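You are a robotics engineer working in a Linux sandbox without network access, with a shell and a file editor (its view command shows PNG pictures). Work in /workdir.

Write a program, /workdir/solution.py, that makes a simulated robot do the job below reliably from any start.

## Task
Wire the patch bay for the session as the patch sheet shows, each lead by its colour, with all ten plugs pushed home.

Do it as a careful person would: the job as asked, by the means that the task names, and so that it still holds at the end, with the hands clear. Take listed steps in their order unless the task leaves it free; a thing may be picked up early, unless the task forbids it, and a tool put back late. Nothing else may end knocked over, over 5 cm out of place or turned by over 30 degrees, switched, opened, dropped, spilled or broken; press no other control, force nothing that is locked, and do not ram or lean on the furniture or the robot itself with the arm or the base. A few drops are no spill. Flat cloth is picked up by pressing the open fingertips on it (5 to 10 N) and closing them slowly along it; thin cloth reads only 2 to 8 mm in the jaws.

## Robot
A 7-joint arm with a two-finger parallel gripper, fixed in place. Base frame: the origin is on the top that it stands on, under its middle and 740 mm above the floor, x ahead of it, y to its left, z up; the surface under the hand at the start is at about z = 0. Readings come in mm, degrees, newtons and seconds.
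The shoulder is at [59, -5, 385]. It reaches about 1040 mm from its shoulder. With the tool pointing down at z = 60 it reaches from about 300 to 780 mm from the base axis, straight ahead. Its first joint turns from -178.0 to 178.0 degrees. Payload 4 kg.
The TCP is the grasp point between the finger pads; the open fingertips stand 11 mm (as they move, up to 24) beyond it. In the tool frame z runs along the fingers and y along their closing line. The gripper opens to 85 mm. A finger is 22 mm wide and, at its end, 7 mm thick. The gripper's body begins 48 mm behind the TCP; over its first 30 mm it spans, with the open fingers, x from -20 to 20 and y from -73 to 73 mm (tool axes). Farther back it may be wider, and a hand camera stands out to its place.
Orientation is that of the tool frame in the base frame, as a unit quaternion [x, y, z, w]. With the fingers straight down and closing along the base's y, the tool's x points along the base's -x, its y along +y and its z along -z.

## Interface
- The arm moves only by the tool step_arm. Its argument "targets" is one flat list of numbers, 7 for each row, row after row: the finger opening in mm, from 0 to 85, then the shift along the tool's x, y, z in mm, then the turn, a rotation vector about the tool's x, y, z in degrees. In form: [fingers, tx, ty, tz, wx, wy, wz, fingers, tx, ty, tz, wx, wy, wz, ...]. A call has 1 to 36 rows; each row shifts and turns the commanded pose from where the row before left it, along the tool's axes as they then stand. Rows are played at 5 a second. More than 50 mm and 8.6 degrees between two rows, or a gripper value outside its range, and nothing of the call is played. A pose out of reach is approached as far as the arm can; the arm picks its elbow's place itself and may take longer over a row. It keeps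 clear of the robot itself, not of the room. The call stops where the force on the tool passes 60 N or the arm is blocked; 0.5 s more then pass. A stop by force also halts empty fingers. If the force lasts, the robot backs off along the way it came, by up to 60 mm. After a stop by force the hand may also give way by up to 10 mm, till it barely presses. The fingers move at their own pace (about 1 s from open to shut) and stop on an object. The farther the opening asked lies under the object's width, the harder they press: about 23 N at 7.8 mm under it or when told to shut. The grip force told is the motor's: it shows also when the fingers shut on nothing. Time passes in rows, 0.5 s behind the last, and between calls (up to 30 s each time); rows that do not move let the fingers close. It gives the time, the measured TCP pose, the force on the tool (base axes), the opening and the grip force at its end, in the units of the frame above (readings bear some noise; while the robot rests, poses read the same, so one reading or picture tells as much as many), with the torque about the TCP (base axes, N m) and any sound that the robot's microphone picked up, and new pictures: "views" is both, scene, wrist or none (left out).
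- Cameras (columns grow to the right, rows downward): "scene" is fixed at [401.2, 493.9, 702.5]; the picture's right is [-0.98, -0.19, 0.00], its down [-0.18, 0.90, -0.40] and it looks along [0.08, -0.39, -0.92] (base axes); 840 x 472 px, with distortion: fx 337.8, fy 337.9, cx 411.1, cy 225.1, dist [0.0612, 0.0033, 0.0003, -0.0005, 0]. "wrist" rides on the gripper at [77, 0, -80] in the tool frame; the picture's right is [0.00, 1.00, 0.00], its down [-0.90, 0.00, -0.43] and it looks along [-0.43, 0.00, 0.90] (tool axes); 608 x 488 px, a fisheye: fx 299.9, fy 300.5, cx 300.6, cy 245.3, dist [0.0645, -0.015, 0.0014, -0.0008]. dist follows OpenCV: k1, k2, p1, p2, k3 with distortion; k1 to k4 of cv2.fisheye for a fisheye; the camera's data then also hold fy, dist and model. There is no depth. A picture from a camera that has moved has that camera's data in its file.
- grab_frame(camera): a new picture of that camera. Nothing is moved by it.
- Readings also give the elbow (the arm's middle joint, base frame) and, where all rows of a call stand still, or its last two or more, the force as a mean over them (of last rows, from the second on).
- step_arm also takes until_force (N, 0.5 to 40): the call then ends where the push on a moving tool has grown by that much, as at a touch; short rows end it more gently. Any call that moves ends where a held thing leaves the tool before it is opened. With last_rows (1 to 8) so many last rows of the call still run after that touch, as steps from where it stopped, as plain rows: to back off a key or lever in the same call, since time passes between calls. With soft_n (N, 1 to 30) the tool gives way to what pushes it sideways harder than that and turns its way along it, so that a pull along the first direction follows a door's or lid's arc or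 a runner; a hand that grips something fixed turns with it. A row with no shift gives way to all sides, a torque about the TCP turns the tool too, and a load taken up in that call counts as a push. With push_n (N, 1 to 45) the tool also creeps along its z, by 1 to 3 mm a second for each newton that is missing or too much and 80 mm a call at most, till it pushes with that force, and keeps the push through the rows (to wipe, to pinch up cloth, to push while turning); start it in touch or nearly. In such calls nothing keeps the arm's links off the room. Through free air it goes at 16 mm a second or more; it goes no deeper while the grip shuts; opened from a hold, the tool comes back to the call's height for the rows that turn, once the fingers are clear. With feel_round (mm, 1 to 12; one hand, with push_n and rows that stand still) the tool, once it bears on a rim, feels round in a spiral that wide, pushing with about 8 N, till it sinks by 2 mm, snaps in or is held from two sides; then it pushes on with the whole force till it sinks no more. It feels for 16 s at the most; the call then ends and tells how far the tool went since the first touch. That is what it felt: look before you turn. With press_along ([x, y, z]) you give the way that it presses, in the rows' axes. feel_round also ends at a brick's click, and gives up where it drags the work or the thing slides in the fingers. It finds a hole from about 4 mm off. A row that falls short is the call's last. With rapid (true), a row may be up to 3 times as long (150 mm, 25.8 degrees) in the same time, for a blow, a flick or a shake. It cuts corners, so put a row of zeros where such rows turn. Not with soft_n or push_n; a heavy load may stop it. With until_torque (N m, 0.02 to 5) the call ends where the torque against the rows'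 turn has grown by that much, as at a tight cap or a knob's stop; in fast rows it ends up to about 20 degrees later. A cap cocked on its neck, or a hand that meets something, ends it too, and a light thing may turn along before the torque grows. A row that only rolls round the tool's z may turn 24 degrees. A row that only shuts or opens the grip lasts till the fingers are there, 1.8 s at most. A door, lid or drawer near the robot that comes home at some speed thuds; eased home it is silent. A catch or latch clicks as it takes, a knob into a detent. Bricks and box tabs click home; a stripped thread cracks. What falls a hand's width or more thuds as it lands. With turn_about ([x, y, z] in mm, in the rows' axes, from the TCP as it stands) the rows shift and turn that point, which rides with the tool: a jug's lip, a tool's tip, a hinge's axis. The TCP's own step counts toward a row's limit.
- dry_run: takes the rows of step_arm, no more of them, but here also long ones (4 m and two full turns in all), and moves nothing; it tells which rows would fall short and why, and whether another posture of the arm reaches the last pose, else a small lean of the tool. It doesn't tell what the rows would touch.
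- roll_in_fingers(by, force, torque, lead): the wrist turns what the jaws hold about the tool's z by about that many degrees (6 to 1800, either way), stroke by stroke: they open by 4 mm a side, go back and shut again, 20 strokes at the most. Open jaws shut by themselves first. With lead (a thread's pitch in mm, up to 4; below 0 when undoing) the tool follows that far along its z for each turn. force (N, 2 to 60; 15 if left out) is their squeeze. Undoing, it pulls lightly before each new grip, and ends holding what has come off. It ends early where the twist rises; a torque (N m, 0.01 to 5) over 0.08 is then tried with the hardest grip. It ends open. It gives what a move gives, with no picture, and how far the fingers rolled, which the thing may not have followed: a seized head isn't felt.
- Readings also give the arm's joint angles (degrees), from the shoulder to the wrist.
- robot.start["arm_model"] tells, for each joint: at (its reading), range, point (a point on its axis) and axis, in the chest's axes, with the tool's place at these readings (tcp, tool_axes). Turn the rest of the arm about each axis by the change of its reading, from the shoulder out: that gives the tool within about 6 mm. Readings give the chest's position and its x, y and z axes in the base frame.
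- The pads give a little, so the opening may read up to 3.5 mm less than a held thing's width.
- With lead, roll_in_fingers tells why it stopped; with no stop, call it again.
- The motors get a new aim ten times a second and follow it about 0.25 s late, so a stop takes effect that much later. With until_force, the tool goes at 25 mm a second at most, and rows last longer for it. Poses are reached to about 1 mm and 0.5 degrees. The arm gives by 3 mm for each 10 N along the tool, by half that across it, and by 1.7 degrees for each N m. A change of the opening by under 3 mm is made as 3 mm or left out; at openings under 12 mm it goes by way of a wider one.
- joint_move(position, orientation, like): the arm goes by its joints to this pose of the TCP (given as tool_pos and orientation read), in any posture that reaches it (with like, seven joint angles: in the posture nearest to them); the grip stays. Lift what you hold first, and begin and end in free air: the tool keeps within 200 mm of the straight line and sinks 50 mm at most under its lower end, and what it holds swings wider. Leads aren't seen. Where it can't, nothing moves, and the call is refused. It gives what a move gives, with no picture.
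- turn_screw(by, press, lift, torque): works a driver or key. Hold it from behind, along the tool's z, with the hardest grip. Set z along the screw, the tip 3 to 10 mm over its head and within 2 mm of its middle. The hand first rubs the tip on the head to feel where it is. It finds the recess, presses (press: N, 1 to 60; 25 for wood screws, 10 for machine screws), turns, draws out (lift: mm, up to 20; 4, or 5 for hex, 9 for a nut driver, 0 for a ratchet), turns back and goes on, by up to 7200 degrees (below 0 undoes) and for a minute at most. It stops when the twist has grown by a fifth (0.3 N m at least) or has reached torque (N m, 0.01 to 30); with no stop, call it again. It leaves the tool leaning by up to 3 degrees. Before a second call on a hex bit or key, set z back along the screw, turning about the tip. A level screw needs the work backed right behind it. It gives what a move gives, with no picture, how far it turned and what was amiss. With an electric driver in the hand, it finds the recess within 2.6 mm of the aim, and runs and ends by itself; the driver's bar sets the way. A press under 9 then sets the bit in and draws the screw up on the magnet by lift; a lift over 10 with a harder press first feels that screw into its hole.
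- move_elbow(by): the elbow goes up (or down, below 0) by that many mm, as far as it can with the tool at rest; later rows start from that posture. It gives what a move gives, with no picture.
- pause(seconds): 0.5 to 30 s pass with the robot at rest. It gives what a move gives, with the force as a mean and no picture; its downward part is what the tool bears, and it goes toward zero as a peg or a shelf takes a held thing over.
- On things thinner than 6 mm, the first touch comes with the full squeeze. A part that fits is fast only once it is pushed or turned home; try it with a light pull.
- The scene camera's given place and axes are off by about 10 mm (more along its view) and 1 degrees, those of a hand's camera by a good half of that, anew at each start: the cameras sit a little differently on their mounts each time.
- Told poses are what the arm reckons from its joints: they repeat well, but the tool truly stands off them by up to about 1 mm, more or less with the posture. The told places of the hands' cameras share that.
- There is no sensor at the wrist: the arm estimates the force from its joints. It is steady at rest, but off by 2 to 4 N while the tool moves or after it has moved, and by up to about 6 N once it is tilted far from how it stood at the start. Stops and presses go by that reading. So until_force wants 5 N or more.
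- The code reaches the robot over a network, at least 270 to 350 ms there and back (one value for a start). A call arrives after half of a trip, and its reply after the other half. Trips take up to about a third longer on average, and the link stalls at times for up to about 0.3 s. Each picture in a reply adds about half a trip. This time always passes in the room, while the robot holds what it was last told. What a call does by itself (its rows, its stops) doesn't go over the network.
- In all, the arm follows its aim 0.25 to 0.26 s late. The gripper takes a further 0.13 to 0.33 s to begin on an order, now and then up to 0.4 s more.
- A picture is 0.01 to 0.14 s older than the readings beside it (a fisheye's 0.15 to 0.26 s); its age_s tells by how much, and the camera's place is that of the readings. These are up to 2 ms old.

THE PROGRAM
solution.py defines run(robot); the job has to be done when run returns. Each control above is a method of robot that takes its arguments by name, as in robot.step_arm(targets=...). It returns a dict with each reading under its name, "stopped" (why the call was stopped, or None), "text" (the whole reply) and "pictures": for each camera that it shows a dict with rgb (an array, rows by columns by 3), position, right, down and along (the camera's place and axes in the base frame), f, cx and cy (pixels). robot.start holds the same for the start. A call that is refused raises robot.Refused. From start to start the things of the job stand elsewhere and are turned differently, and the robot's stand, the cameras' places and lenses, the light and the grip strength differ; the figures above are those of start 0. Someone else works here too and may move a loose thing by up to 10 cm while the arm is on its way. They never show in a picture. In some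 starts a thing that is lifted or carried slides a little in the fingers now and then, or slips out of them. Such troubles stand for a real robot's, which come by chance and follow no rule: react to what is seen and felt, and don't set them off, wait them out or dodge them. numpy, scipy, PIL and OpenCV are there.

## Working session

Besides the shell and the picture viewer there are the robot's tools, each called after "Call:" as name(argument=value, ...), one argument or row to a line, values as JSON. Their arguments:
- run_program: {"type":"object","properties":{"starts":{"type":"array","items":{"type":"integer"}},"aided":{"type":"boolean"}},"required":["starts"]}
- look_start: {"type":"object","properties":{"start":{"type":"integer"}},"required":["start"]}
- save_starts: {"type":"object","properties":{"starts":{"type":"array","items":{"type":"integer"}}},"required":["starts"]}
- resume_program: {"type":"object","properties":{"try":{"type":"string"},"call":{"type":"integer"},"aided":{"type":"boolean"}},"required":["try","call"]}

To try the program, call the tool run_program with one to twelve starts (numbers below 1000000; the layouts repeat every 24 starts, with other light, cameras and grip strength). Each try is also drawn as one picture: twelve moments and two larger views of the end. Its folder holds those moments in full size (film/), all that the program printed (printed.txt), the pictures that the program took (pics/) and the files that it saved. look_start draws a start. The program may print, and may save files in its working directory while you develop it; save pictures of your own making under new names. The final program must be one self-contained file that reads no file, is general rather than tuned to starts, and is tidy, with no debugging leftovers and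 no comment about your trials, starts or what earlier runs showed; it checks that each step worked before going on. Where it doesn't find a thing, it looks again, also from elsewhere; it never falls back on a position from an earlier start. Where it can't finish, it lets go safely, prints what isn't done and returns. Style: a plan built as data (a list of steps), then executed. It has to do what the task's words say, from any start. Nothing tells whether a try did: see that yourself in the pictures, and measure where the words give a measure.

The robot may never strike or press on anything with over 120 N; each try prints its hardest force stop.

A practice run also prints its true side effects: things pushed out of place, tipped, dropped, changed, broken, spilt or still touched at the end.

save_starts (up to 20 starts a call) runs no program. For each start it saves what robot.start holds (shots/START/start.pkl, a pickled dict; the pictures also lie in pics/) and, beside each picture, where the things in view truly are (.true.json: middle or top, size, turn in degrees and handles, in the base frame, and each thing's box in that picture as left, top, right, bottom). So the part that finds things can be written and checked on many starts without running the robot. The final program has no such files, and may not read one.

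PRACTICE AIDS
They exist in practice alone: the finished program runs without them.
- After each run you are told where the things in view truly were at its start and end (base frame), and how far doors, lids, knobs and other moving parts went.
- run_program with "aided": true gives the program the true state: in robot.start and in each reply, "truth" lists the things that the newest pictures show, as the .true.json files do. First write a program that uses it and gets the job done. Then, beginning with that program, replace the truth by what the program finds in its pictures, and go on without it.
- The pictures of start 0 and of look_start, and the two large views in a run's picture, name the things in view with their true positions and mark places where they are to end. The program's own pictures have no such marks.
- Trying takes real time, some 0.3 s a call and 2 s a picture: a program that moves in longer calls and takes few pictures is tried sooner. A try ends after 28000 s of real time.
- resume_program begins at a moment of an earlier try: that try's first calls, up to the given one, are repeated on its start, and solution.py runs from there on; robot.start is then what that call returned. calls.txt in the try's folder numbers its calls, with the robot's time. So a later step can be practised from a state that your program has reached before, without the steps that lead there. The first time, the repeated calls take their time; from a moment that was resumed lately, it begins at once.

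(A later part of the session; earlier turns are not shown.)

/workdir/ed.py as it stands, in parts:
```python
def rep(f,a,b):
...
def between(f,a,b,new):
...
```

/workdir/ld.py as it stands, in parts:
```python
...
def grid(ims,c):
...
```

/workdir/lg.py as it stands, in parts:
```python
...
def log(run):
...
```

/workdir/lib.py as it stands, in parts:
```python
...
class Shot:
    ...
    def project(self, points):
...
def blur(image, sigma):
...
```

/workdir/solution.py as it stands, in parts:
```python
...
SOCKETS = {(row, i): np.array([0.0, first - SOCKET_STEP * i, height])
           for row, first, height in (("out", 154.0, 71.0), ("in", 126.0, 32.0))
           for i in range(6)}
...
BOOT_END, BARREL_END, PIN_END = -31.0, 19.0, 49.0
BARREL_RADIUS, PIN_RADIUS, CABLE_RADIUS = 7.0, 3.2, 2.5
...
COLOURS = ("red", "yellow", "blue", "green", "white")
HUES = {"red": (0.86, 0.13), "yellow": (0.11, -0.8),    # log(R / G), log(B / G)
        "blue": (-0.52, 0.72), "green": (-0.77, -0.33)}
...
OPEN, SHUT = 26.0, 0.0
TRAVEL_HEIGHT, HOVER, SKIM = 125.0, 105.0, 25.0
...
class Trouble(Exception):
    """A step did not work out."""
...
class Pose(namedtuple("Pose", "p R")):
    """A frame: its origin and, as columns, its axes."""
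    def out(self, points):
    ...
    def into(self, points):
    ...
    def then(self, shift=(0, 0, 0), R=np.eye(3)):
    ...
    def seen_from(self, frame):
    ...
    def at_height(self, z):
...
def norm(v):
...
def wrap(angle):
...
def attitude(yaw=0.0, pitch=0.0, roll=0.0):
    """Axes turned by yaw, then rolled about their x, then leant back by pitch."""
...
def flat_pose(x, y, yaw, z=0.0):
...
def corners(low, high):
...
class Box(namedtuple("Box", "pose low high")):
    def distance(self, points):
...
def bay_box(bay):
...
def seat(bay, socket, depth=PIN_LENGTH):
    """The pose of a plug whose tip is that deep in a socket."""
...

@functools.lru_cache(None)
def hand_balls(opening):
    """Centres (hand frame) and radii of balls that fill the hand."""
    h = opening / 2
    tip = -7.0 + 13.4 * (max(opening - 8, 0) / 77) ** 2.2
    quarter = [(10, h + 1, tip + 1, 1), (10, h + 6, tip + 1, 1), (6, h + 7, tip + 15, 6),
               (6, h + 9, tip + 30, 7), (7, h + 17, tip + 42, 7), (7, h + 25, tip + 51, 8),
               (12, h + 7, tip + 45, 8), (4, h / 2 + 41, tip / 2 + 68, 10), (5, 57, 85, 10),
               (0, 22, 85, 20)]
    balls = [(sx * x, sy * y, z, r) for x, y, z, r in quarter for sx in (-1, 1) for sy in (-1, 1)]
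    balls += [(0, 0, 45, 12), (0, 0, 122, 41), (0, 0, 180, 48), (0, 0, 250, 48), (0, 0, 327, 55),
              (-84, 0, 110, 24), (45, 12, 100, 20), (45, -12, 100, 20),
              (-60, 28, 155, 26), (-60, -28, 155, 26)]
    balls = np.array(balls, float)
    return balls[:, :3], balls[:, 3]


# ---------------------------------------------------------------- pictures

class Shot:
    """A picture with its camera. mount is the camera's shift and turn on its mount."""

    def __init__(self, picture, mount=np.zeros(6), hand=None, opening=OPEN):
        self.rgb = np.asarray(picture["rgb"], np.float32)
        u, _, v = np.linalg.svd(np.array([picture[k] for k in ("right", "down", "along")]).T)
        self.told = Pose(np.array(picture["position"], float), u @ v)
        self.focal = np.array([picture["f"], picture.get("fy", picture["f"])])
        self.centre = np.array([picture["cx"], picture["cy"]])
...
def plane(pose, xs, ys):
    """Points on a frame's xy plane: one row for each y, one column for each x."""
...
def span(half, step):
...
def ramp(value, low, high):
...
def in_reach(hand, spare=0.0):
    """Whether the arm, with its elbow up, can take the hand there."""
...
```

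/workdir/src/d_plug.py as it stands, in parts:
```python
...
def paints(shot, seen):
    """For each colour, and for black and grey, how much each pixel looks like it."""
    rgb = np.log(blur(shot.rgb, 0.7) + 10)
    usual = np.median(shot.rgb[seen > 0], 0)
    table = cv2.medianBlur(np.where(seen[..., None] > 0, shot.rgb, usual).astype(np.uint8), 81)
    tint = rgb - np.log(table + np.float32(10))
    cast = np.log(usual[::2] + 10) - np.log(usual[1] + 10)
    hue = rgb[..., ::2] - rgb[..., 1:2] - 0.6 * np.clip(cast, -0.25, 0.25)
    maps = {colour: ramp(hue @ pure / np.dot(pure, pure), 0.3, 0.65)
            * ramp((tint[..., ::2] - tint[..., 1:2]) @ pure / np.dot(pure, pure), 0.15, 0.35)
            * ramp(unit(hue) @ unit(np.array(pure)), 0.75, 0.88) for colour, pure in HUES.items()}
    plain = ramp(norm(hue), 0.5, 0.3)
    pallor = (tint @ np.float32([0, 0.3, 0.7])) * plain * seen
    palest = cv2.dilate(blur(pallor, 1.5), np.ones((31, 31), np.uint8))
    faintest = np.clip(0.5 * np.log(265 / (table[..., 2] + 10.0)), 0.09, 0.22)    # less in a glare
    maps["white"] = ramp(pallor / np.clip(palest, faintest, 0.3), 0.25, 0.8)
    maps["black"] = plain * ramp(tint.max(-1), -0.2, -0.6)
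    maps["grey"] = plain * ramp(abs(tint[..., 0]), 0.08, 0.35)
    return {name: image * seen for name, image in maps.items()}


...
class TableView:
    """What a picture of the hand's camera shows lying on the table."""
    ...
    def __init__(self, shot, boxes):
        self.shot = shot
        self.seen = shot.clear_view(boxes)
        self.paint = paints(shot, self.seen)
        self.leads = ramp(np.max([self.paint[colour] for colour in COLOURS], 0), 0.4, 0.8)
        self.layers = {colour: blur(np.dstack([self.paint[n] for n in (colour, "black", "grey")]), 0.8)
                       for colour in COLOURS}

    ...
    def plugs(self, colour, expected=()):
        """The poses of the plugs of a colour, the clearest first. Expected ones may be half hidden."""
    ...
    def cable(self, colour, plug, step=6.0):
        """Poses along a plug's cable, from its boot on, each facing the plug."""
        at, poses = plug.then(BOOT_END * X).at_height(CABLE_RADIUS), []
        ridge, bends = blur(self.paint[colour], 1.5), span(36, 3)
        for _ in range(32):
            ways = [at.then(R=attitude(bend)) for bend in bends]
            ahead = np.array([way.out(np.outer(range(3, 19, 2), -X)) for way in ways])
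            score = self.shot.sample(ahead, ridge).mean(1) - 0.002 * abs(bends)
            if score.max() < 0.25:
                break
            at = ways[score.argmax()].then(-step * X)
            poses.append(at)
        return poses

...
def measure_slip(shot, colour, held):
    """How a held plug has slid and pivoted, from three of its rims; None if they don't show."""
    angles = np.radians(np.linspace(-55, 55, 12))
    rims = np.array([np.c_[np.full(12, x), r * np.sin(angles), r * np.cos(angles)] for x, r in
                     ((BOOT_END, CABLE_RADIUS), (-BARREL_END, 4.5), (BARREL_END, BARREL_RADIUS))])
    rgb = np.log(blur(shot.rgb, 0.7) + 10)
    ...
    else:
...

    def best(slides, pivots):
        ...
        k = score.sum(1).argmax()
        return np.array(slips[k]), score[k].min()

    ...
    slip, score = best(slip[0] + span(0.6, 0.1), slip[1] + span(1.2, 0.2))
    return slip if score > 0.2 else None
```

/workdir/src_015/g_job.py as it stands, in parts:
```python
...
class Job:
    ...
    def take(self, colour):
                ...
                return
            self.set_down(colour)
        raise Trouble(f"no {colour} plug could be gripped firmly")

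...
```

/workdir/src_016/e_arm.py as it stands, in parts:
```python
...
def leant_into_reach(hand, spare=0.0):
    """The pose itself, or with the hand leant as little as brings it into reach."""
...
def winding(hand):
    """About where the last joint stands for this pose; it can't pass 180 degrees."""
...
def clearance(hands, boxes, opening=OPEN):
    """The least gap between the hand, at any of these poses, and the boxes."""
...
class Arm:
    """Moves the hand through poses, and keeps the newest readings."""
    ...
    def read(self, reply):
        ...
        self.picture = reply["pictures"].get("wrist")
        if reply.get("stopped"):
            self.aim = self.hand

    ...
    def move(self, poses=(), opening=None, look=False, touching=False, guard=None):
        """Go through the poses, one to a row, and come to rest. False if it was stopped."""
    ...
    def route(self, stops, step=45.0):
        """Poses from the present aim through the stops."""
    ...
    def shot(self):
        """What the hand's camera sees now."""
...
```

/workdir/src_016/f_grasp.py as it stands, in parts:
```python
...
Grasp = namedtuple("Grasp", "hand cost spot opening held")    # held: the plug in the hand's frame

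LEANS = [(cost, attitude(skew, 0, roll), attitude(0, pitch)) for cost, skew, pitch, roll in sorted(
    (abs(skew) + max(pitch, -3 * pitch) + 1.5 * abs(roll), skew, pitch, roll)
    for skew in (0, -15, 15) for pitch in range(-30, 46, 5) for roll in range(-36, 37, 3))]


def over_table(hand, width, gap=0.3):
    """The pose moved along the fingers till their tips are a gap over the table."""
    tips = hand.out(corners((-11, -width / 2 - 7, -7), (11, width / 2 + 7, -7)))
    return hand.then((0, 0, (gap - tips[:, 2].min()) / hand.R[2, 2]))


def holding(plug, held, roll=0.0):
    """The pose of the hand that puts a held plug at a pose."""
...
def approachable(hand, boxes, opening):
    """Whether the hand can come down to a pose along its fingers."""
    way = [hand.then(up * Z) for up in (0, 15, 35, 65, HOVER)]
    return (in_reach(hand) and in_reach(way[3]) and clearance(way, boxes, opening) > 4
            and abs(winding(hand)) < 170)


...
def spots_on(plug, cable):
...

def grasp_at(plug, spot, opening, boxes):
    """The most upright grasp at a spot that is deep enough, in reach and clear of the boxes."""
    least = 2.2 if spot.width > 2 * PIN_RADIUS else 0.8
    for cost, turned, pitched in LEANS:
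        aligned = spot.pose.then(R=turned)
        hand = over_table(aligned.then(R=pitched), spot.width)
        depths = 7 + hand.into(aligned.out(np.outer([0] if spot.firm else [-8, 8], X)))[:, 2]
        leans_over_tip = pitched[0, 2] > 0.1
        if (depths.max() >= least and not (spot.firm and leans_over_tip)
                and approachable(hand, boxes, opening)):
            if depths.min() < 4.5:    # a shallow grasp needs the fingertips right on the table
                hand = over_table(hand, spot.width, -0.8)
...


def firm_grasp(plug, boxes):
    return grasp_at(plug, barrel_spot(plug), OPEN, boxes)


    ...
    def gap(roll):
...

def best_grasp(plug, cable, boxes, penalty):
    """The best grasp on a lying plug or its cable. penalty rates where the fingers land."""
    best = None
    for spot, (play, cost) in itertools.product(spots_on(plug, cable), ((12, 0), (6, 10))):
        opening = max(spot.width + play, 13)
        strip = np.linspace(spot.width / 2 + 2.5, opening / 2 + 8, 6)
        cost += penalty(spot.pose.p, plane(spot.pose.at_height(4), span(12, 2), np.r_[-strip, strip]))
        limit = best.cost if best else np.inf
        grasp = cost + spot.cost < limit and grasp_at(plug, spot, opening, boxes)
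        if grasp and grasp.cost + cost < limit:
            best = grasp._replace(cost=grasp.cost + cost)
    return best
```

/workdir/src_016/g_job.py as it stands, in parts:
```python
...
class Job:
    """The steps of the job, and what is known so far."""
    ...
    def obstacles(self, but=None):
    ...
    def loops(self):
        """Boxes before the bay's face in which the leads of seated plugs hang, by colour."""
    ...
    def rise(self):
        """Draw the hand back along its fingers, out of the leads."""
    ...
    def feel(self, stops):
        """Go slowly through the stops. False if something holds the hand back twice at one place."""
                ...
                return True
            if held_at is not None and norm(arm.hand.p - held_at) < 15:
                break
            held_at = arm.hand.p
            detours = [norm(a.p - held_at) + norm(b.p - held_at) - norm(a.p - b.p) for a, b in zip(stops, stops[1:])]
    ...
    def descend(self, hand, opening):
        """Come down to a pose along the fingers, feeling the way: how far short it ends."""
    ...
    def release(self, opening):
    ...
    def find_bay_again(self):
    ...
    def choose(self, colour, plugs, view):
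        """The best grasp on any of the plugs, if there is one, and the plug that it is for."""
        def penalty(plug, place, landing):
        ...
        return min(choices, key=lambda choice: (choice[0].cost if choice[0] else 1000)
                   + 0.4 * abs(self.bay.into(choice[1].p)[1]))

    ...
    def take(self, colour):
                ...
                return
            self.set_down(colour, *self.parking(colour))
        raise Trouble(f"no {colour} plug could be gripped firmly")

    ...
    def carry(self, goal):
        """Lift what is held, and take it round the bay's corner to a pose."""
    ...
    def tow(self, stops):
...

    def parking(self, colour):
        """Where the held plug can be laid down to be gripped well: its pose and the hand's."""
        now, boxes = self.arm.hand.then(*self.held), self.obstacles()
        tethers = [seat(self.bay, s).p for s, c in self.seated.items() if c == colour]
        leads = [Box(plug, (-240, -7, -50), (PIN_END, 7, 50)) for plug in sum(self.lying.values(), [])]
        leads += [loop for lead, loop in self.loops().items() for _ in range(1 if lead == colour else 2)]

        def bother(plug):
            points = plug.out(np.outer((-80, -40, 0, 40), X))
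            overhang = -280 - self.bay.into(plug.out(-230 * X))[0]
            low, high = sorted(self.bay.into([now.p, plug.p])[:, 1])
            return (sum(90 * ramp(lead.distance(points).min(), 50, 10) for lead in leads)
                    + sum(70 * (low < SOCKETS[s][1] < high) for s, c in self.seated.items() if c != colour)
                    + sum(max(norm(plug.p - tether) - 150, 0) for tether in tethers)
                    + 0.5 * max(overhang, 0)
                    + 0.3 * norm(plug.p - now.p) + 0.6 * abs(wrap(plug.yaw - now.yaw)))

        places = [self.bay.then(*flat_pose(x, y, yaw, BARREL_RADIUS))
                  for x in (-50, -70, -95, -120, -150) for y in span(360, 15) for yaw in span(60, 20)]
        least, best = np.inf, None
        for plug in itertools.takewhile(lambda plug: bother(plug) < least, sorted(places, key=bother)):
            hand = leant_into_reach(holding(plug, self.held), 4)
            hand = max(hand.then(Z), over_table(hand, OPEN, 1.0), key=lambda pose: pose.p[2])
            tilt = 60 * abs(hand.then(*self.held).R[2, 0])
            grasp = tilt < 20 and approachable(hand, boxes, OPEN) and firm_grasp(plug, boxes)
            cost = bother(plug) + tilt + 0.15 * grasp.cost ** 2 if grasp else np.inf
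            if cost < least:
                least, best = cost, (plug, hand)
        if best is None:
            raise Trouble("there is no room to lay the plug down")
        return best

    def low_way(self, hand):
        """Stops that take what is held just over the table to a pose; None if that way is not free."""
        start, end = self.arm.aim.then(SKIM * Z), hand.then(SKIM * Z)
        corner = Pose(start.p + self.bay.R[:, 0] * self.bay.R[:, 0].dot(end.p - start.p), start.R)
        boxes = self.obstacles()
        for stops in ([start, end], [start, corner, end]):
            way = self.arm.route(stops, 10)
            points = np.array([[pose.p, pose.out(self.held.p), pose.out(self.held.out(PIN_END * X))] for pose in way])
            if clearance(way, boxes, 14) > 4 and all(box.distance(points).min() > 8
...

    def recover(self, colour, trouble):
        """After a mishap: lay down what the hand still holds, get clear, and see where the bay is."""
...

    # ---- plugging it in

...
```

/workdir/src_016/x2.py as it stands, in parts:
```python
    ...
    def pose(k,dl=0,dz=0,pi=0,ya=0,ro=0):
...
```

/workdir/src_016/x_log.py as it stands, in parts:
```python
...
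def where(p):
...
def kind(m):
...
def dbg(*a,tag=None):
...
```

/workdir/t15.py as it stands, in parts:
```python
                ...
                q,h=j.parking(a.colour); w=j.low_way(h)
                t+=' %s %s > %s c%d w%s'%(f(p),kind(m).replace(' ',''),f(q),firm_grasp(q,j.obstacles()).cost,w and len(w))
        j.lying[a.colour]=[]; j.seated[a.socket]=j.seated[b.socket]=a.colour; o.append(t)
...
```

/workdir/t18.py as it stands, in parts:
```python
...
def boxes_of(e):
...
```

```bash
cd /workdir && python3 - <<'E'
from ed import *
d='d_plug.py'
rep(d,'return np.array(slips[k]), score[k].min()','return np.array(slips[k]), score[k]')
rep(d,'return slip if score > 0.2 else None','return slip if all(score > (0.05, 0.22, 0.22)) else None')
rep(d,'''    maps["black"] = plain''','''    maps["any"] = np.max([maps[colour] for colour in HUES]
                         + [maps["white"] * ramp(tint[..., 2] - tint[..., 0], 0.03, 0.1)], 0)
    maps["black"] = plain''')
rep(d,'''        self.leads = ramp(np.max([self.paint[colour] for colour in COLOURS], 0), 0.4, 0.8)
''','''        self.leads = ramp(self.paint["any"], 0.4, 0.8)
''')
rep(d,'For each colour, and for black and grey,','For each colour, for any of them, and for black and grey,')
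rep(d,'for _ in range(32):','for _ in range(38):')
f='f_grasp.py'
rep(f,'for pitch in range(-30, 46, 5)','for pitch in range(-35, 46, 5)')
between(f,'def grasp_at(','        leans_over_tip','''def grasp_at(plug, spot, opening, boxes):
    """The most upright grasp at a spot that is deep enough, in reach and clear of the boxes."""
    least = 2.2 if spot.firm else 3.0 if spot.width > 2 * PIN_RADIUS else 0.8
    axis = np.outer([0] if spot.firm else span(18, 1), X)
    for cost, turned, pitched in LEANS:
        aligned = spot.pose.then(R=turned)
        hand = over_table(aligned.then(R=pitched), spot.width)
        along, _, up = hand.into(aligned.out(axis)).T
        depth = 7 + up[abs(along) < 9.5].max(initial=-7)
''')
rep(f,'''        if (depths.max() >= least and not''','''        if (depth >= least and not''')
rep(f,'''            if depths.min() < 4.5:    #''','''            if 7 + hand.into(spot.pose.p)[2] < 4.5:    #''')
rep(f,'''    tips = hand.out(corners((-11, -width / 2 - 7, -7), (11, width / 2 + 7, -7)))
    return hand.then((0, 0, (gap - tips[:, 2].min()) / hand.R[2, 2]))
''','''    lowest = hand.p[2] - abs(hand.R[2]) @ (11, width / 2 + 7, 7)
    return hand.then((0, 0, (gap - lowest) / hand.R[2, 2]))
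''')
between(f,'def best_grasp(',None,'''def best_grasp(plug, cable, boxes, penalty):
    """The best grasp on a lying plug or its cable. penalty rates where the fingers land."""
    least, best = np.inf, None
    for spot in spots_on(plug, cable):
        for play, cost in ((6, 10), (12, 0)):
            opening = max(spot.width + play, 13)
            strip = np.linspace(spot.width / 2 + 2.5, opening / 2 + 8, 6)
            cost += penalty(spot.pose.p, plane(spot.pose.at_height(4), span(12, 2), np.r_[-strip, strip]))
            if cost + spot.cost < least:
                grasp = grasp_at(plug, spot, opening, boxes)
                if grasp is None:
                    break
                if cost + grasp.cost < least:
                    least, best = cost + grasp.cost, grasp._replace(cost=cost + grasp.cost)
    return best


''')
rep('e_arm.py','''        if reply.get("stopped"):
''','''        self.lost = "left the tool" in str(reply.get("stopped"))
        if reply.get("stopped"):
''')
g='g_job.py'
rep(g,'''            if held_at is not None and norm(arm.hand.p - held_at) < 15:
                break
''','''            if arm.lost:
                arm.move(touching=True)
            if arm.width < 2 or held_at is not None and norm(arm.hand.p - held_at) < 15:
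                break
''')
rep(g,'+ 0.4 * abs(self.bay.into(choice[1].p)[1]))','+ 1.3 * abs(self.bay.into(choice[1].p)[1]))')
rep(g,'''"""The best grasp on any of the plugs, if there is one, and the plug that it is for."""''','''"""The best grasp, if there is one, and its plug: rather the inner, lest the lead twist."""''')
between(g,'    def parking(','    def recover(','''    def parking(self, colour):
        """Where to lay the held plug down so that it, or its twin, can be gripped well.

        Gives the pose of that plug, and the hand's.
        """
        now, boxes = self.arm.hand.then(*self.held), self.obstacles()
        tethers = [seat(self.bay, s).p for s, c in self.seated.items() if c == colour]
        twins = [plug for plug in self.lying[colour][:1] if norm(plug.p - now.p) < 70 and not tethers]
        leads = [Box(plug, (-240, -7, -50), (PIN_END, 7, 50)) for c, plugs in self.lying.items()
                 for plug in plugs if c != colour or not (twins or tethers)]
        leads += 2 * [loop for c, loop in self.loops().items() if c != colour]

        def bother(plug):
            points = plug.out(np.outer((-30 if tethers else -80, -30, 0, 40), X))
            low, high = sorted(self.bay.into([now.p, plug.p])[:, 1])
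            overhang = -280 - self.bay.into(plug.out(-(100 if tethers else 230) * X))[0]
            swing = abs(wrap(plug.yaw - now.yaw))
            return (sum(90 * ramp(lead.distance(points).min(), 45, 10) for lead in leads)
                    + sum(70 * (low < SOCKETS[s][1] < high) for s, c in self.seated.items() if c != colour)
                    + sum(200 * ramp((twin.into(points)[:, 1] * np.sign(twin.into(now.p)[1])).min(), 32, 18)
                          for twin in twins)
                    + sum(max(norm(plug.p - tether) - 190, 0) + 4 * max(swing - 15, 0) for tether in tethers)
                    + 100 * ramp(norm(plug.p - now.p), 30, 10)
                    + 0.5 * max(overhang, 0) + 0.3 * norm(plug.p - now.p) + 0.6 * swing)

        places = [self.bay.then(*flat_pose(x, y, yaw, BARREL_RADIUS))
                  for x in (-50, -70, -95, -120, -150) for y in span(405, 15) for yaw in span(75, 15)]
        least, best = np.inf, None
        for plug in itertools.takewhile(lambda plug: bother(plug) < least, sorted(places, key=bother)):
            hand = leant_into_reach(holding(plug, self.held), 4)
            hand = max(hand.then(Z), over_table(hand, OPEN, 1.0), key=lambda pose: pose.p[2])
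            tilt = 60 * abs(hand.then(*self.held).R[2, 0])
            if tilt > 20 or not approachable(hand, boxes, OPEN):
                continue
            for laid in [plug] + [twin.then(twin.R[:, 0].dot(plug.p - now.p) * X) for twin in twins]:
                grasp = firm_grasp(laid, boxes)
                cost = bother(plug) + tilt + 0.15 * grasp.cost ** 2 if grasp else np.inf
                if cost < least:
                    least, best = cost, (laid, hand)
        if best is None:
            raise Trouble("there is no room to lay the plug down")
        return best

    def low_way(self, hand):
        """Stops that take what is held just over the table to a pose; None if that way is not free."""
        start, end = self.arm.aim.then(SKIM * Z), hand.then(SKIM * Z)
        ahead, boxes = self.bay.R[:, 0], self.obstacles()
        corner = Pose(start.p + ahead * ahead.dot(end.p - start.p), start.R)
        for stops in ([start, end], [start, corner, end]):
            way = self.arm.route(stops, 10)
            points = np.array([pose.out([0 * X, self.held.p, self.held.out(PIN_END * X)]) for pose in way])
            gaps = [box.distance(points).min(1) for box in self.loops().values()]
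            to_bay = bay_box(self.bay).distance(points).min(1)
            if (clearance(way, boxes, 14) > 3 and to_bay.min() > min(5, to_bay[0] - 2)
                    and all(gap.min() > 8 or gap[0] < 25 and start.p[2] < 50 for gap in gaps)):
                return stops
        return None

    def set_down(self, colour):
        plug, hand = self.parking(colour)
        stops = self.low_way(hand)
        dbg("  park", where(plug), where(hand), stops and len(stops))
        if stops:
            self.tow(stops)
        else:
            self.carry(hand.then(HOVER * Z))
        self.descend(hand, SHUT)
        self.release(self.arm.width + 10)
        self.lying[colour] = [plug]

''')
rep(g,'''                return
            self.set_down(colour, *self.parking(colour))''','''                return
            self.set_down(colour)''')
between(g,'    def recover(','    # ---- plugging it in','''    def put_back(self):
        """Take what is held back to where it lay, or else straight down."""
        arm, back = self.arm, self.taken_at.then(Z)
        up = np.clip(arm.aim.p[2] - back.p[2], SKIM, HOVER)
        if norm(back.then(up * Z).p - arm.aim.p) < 60:
            self.feel([back.then(up * Z)])
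        else:
            with contextlib.suppress(Trouble):
                self.carry(back.then(HOVER * Z))
        if norm(back.into(arm.aim.p)[:2]) > 15:
            back = leant_into_reach(arm.aim.at_height(15))
        if arm.width > 2:
            self.descend(back, SHUT)

    def recover(self, colour, trouble):
        """After a mishap: lay down what the hand still holds, get clear, and see where the bay is."""
        arm = self.arm
        if self.held and arm.width > 2 and not (isinstance(trouble, Snag) or colour in self.seated.values()):
            with contextlib.suppress(Trouble):
                self.set_down(colour)
        if self.held:
            if arm.width > 2:
                self.put_back()
            plug = arm.hand.then(*self.held)
            self.lying[colour] = [flat_pose(*plug.p[:2], plug.yaw, BARREL_RADIUS)]
            self.release(arm.width + 13)
        self.rise()
        if colour:
            with contextlib.suppress(Trouble):
                self.find_bay_again()

''')
E
./mk.sh src/x_log.py; sed -i 's/f(q),firm_grasp/f(q)+"h"+f(h),firm_grasp/' t15.py; python3 t15.py | sed 's/Yo3 | //; s/ | Bi5 | Wi4//' | grep '>\|NONE'; python3 - <<'E'
from t18 import *
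import solution as S,time
for r,n,c in (('016_start23',41,'red'),('016_start8',39,'red'),('016_start5',42,'red'),('016_start6',39,'red'),('016_start7',43,'red'),('016_start3',39,'red'),('016_start17',43,'red'),('016_start11',40,'yellow'),('016_start0',41,'green'),('016_start13',101,'green'),('016_start3',54,'red'),('016_start23',121,'red'),('016_start0',68,'green'),('016_start23',158,'red')):
    L=log(r)
    while 'wrist' not in L[n]['pictures']: n-=1
    e=L[n]; v=TableView(shot(e),boxes_of(e)); j=Job.__new__(Job); j.bay=Pose(*e['bay']); j.sheet=Pose(*e['sheet']); j.seated=e['seated']; j.misses=[]
    f=lambda p:'%d,%d,%d'%(*j.bay.into(p.p)[:2],wrap(p.yaw-j.bay.yaw))
    P=v.plugs(c); t0=time.time(); m,p=j.choose(c,P,v); t1=time.time(); o=[r[9:],n,[f(q) for q in P],f(p),len(v.cable(c,p)),m and (S.kind(m),round(m.cost))]
    if m and not m.spot.firm:
        j.lying={c:[q for q in P if q is not p]}; j.arm=Arm.__new__(Arm); j.arm.hand=j.arm.aim=m.hand; j.arm.joints=[0]*6+[winding(m.hand)]; j.held=m.held
        q,h=j.parking(c); w=j.low_way(h); o+=['>',f(q),'h',f(h),firm_grasp(q,j.obstacles()).cost,w and len(w)]
    print(*o,'%.1f %.1f'%(t1-t0,time.time()-t1))
E
```

```text
0 Ro0 | Go1 -1,324,6 s110/18[18,0] > -69,239,0h-32,239,0 c18 w2 8.9
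3 Ro0 | Go1 | Bi5 190,-325,17 s50/26[-13,-19] > -50,-330,0h-57,-330,0 c0 w2 | Wi4 2.2
4 Ri1 | Go1 -55,319,30 s110/18[27,0] > -95,255,30h-62,272,29 c22 w2 5.0
5 Ri1 | Go1 45,348,45 s50/26[13,-19] > -50,270,45h-55,264,41 c22 w2 1.0
6 Ro0 79,269,-18 s110/18[13,19] > -150,180,0h-111,180,0 c9 wNone | Go1 15.3
7 Ro0 90,255,-7 s110/18[12,5] > -72,232,-7h-9,398,16 c27 wNone | Go1 182,304,-1 s110/18[21,-5] > -119,209,0h-83,209,0 c22 w3 19.0
8 Ro0 NONE 25,229,-3 | Go1 107,357,-10 s110/18[24,0] > -70,255,0h-32,254,0 c22 w3 125,-376,24 s50/26[0,-35] > -50,-375,30h-57,-379,30 c0 w2 26.6
9 Ri1 | Go1 | Bi5 121,-345,25 s50/26[-13,-19] > -49,-345,30h-56,-348,30 c0 w2 | Wi4 1.5
10 Yo3 18,-270,146 s50/26[3,10] > -28,-222,-174h-54,-269,0 c0 w2 | Ro0 | Go1 2.1
11 Ri1 | Go1 39,370,3 s110/18[27,0] > -69,269,14h-34,278,15 c22 w2 22.7
13 Ro0 | Go1 110,339,-4 s110/18[21,0] > -70,255,0h-32,254,0 c27 w3 20.2
14 Ro0 | Go1 7,365,5 s110/18[27,0] > -49,255,30h-17,273,29 c13 w2 12.7
16 Ro0 | Go1 -47,345,41 s50/26[13,-24] > -49,270,45h-55,264,42 c18 w2 6.4
17 Ro0 | Go1 -65,298,5 s110/18[21,0] > -50,270,30h-17,287,29 c27 w2 7.8
21 Ri1 | Go1 -7,330,18 s110/18[24,0] > -69,239,0h-32,239,0 c13 w2 4.3
22 Ro0 | Go1 63,368,-18 s110/18[21,0] > -50,240,-15h-14,230,-14 c9 w2 7.8
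23 Ro0 23,276,-7 s90/26[3,20] > -55,244,-7h-37,280,-11 c27 w2 | Go1 74,352,11 s110/18[27,0] > -70,270,30h-37,286,29 c27 w2 22.0Traceback (most recent call last):
  File "<stdin>", line 8, in <module>
  File "/workdir/lib.py", line 1085, in choose
    dbg("  choose", [(where(p), m and (round(m.cost), kind(m))) for m, p in choices], tag=view and "look")
    ^^^
NameError: name 'dbg' is not defined
```

```bash
cd /workdir && python3 - <<'E'
from ed import *
f='f_grasp.py'
between(f,'LEANS = [','def over_table','''
''')
between(f,'def grasp_at(','def firm_grasp','''@functools.lru_cache(None)
def leans(width, height, firm):
    """The ways to pinch a rod along x at some height, the most upright first: cost, skew and hand."""
    least = 2.2 if firm else 3.0 if width > 2 * PIN_RADIUS else 0.8
    axis, found = np.outer([0] if firm else span(18, 1), X), []
    for skew, pitch, roll in itertools.product((0, -15, 15), range(-5 if firm else -35, 46, 5), span(36, 3)):
        rod = Pose(height * Z, attitude(skew, 0, roll))
        hand = over_table(rod.then(R=attitude(0, pitch)), width)
        along, _, up = hand.into(rod.out(axis)).T
        if 7 + up[abs(along) < 9.5].max(initial=-7) >= least:
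            if 7 + hand.into(rod.p)[2] < 4.5:    # a shallow grasp needs the fingertips right on the table
                hand = over_table(hand, width, -0.8)
            found.append((abs(skew) + max(pitch, -3 * pitch) + 1.5 * abs(roll), rod.R, hand))
    return sorted(found, key=lambda way: way[0])


def grasp_at(plug, spot, opening, boxes):
    """The most upright grasp at a spot that is in reach and clear of the boxes."""
    for cost, skew, hand in leans(spot.width, round(spot.pose.p[2], 1), spot.firm):
        hand = spot.pose.at_height(0).then(*hand)
        if approachable(hand, boxes, opening):
            held = spot.pose.then(R=skew).then(*plug.seen_from(spot.pose)).seen_from(hand)
            return Grasp(hand, cost + spot.cost, spot, opening, held)
    return None


''')
rep(f,'''    way = [hand.then(up * Z) for up in (0, 15, 35, 65, HOVER)]
    return (in_reach(hand) and in_reach(way[3]) and clearance(way, boxes, opening) > 4
            and abs(winding(hand)) < 170)
''','''    return (in_reach(hand) and in_reach(hand.then(65 * Z)) and abs(winding(hand)) < 170
            and clearance([hand.then(up * Z) for up in (0, 15, 35, 65, HOVER)], boxes, opening) > 4)
''')
g='g_job.py'
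rep(g,'''            for laid in [plug] + [twin.then(twin.R[:, 0].dot(plug.p - now.p) * X) for twin in twins]:
''','''            along, aside, _ = now.into(plug.p)
            trails = abs(aside) < 25 and abs(wrap(plug.yaw - now.yaw)) < 20
            for laid in [plug] + [twin.then(along * X) for twin in twins if trails]:
''')
E
./mk.sh src/x_log.py; cat > t21.py <<'E'
from t18 import *
import solution as S,time
from solution import *
S.where=lambda p:0
for a in sys.argv[1:]:
    r,n=a.split(':'); r=r.replace('.','_start'); n=int(n); L=log(r)
    while 'wrist' not in L[n]['pictures']: n-=1
    e=L[n]; c=e['step'][0]; v=TableView(shot(e),boxes_of(e)); j=Job.__new__(Job); j.bay=Pose(*e['bay']); j.sheet=Pose(*e['sheet']); j.seated=e['seated']; j.misses=[]
    f=lambda p:'%d,%d,%d'%(*j.bay.into(p.p)[:2],wrap(p.yaw-j.bay.yaw))
    P=v.plugs(c)
    if not P: print(a,'none seen'); continue
    t0=time.time(); m,p=j.choose(c,P,v); t1=time.time(); o=[a,[f(q) for q in P if q is not p],f(p),len(v.cable(c,p)),m and (S.kind(m),round(m.cost))]
    if m and not m.spot.firm:
        j.lying={c:[q for q in P if q is not p]}; j.arm=Arm.__new__(Arm); j.arm.hand=j.arm.aim=m.hand; j.arm.joints=[0]*6+[winding(m.hand)]; j.held=m.held
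        q,h=j.parking(c); w=j.low_way(h); o+=['>',f(q),'h',f(h),firm_grasp(q,j.obstacles()).cost,w and len(w)]
    print(*o,'%.1f %.1f'%(t1-t0,time.time()-t1))
E
python3 t15.py | grep -o '^[0-9]* \|R[oi][01] [-0-9N][^|]*\|[0-9.]*$' | tr '\n' ' '; echo; python3 t21.py 016.23:41 016.8:39 016.5:42 016.6:39 016.7:43 016.3:39 016.17:43 016.11:40 016.0:41 016.13:101 016.3:54 016.23:121 016.0:68 016.23:158
```

```text
0  2.0 1  0.6 2  0.5 3  1.7 4  1.3 5  1.0 6  Ro0 79,269,-18 s110/18[13,19] > -150,180,0h-111,180,0 c9 wNone  3.0 7  Ro0 90,255,-7 s110/18[12,5] > -119,179,0h-82,179,0 c13 wNone  5.2 8  Ro0 NONE 25,229,-3  4.2 9  1.2 10  1.9 11  2.9 12  1.6 13  2.4 14  2.3 15  0.2 16  2.9 17  1.5 18  0.0 19  0.1 20  0.1 21  1.2 22  1.2 23  Ro0 23,276,-7 s90/26[3,20] > -58,244,-7h-36,295,-10 c27 w2  4.4 
016.23:41 ['25,276,-8'] 19,235,-8 38 ('s172/17[3, 25]', 266) > -69,180,0 h -197,177,1 9.0 None 1.3 0.6
016.8:39 ['38,270,-6'] 34,229,-5 38 ('s166/17[3, 15]', 230) > -50,180,0 h -168,178,3 9.5 None 1.2 0.5
016.5:42 ['60,227,3'] 62,266,6 38 ('s50/26[9, 10]', 109) > -50,255,0 h -53,254,1 22.5 3 1.2 1.6
016.6:39 ['64,228,-18'] 76,268,-19 22 ('s160/17[0, 30]', 265) > -55,268,-18 h -145,322,-5 27.0 2 1.2 1.0
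016.7:43 ['95,259,-11'] 88,218,-10 22 ('s110/13[10, 30]', 239) > -150,225,15 h -107,234,24 22.5 None 1.3 0.6
016.3:39 ['-26,222,13'] -36,262,13 20 ('s0/20[9, 0]', 29) 0.5 0.0
016.17:43 ['128,240,19'] 114,280,20 20 ('s0/20[9, 0]', 63) 0.0 0.0
016.11:40 ['36,-266,3'] 31,-224,3 21 ('s50/26[0, -40]', 128) > -49,-210,15 h -60,-212,15 5.0 2 1.0 0.3
016.0:41 ['-4,363,4'] -1,324,5 18 ('s110/18[18, 0]', 178) > -94,210,15 h -59,219,15 13.5 2 0.1 1.0
016.13:101 [] -141,255,72 17 ('s50/26[13, -24]', 93) > -69,239,74 h -72,232,74 20.0 2 0.0 0.7
016.3:54 [] -34,203,45 20 ('s136/17[0, -10]', 148) > -95,195,30 h -149,164,26 4.5 2 1.0 0.7
016.23:121 [] -49,216,54 17 ('s90/26[-10, -25]', 144) > -120,210,75 h -118,216,75 15.0 2 0.5 0.6
016.0:68 [] -38,136,39 21 ('s166/17[0, 0]', 166) > -69,194,30 h -180,169,-14 4.5 2 1.2 0.3
016.23:158 [] -36,139,-6 38 ('s130/17[0, 0]', 154) > -70,180,0 h -118,180,0 9.0 2 1.0 0.5
```

```bash
cd /workdir && cat > t22.py <<'E'
from t18 import *
ims=[]
for a in sys.argv[1:]:
    r,n=a.split(':'); r=r.replace('.','_start'); n=int(n); L=log(r)
    while 'wrist' not in L[n]['pictures']: n-=1
    e=L[n]; v=TableView(shot(e),boxes_of(e)); im=e['pictures']['wrist']['rgb'].copy(); c=e['step'][0]
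    for p in v.plugs(c):
        for q in v.cable(c,p): cv2.circle(im,tuple(v.shot.project(q.p).astype(int).tolist()),1,(0,0,0),-1)
    ims+=[cv2.resize(i[:380,100:500],None,fx=.7,fy=.7) for i in (im,(np.dstack([v.leads,v.leads,v.paint['white']])*255).astype(np.uint8))]
sv('a',grid(ims,6))
E
python3 t22.py 016.3:39 016.17:43 016.11:40 016.7:43 016.23:41 016.6:39
```

```text
(no output)
```

View /workdir/v/a.png

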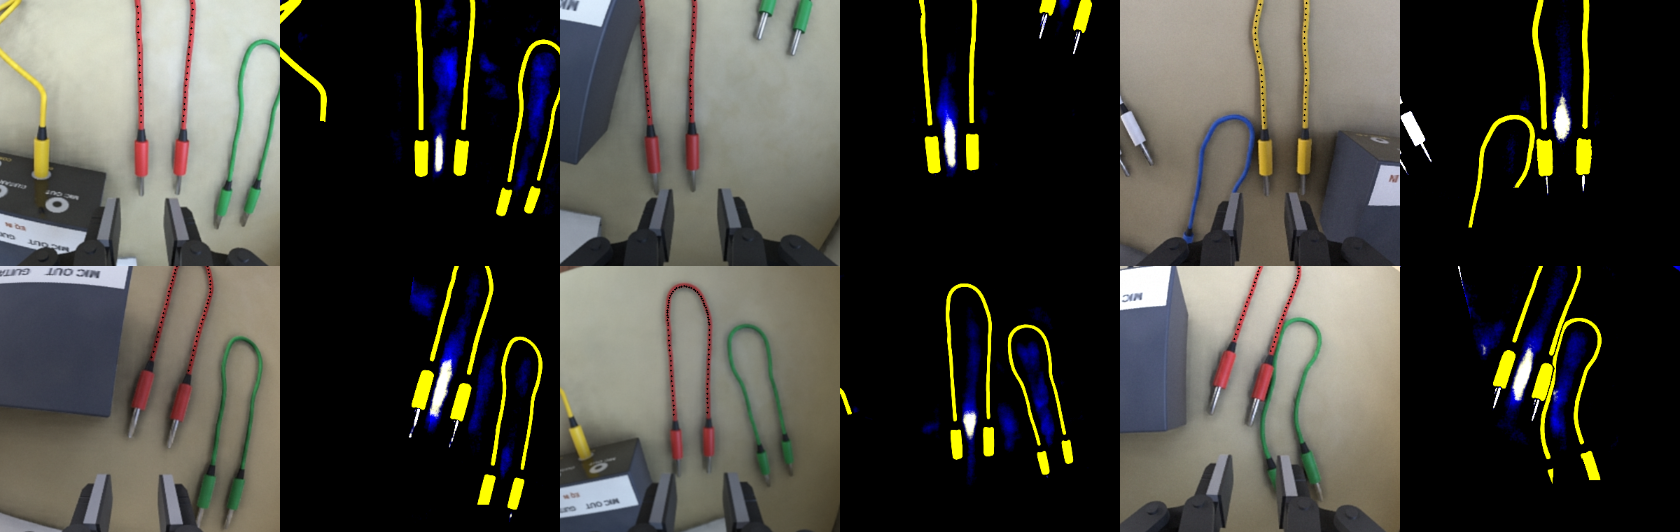

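```bash
cd /workdir && python3 - <<'E'
from ed import *
rep('d_plug.py','''    maps["any"] = np.max([maps[colour] for colour in HUES]
                         + [maps["white"] * ramp(tint[..., 2] - tint[..., 0], 0.03, 0.1)], 0)
''','''    bluer = ramp(blur(rgb[..., 2] - rgb[..., 0], 1) - (cast[1] - cast[0]), 0.04, 0.12)
    maps["any"] = np.max([maps[colour] for colour in HUES] + [maps["white"] * bluer], 0)
''')
E
./mk.sh src/x_log.py; python3 t22.py 016.3:39 016.17:43 016.11:40 016.7:43 016.23:41 016.6:39 016.13:241 016.14:133 016.22:112; python3 t21.py 016.23:41 016.8:39 016.5:42 016.6:39 016.7:43 016.3:39 016.17:43 016.11:40
```

```text
016.23:41 ['25,276,-8'] 19,235,-8 38 ('s172/17[3, 25]', 266) > -69,180,0 h -197,177,1 9.0 None 1.4 0.5
016.8:39 ['38,270,-6'] 34,229,-5 38 ('s166/17[3, 15]', 230) > -50,180,0 h -168,178,3 9.5 None 1.6 0.5
016.5:42 ['60,227,3'] 62,266,6 38 ('s50/26[9, 10]', 108) > -50,255,0 h -53,254,1 22.5 3 1.1 1.9
016.6:39 ['64,228,-18'] 76,268,-19 22 ('s160/17[0, 30]', 265) > -55,268,-18 h -145,322,-5 27.0 2 1.4 1.2
016.7:43 ['95,259,-11'] 88,218,-10 22 ('s110/13[10, 30]', 239) > -150,225,15 h -107,234,24 22.5 None 1.5 0.8
016.3:39 ['-36,262,13'] -26,222,13 19 ('s0/26[3, -5]', 10) 0.1 0.0
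016.17:43 ['114,280,20'] 128,240,19 20 ('s0/26[0, 0]', 0) 0.0 0.0
016.11:40 ['36,-266,3'] 31,-224,3 21 ('s50/26[0, -40]', 127) > -49,-210,15 h -60,-212,15 5.0 2 1.2 0.4
```

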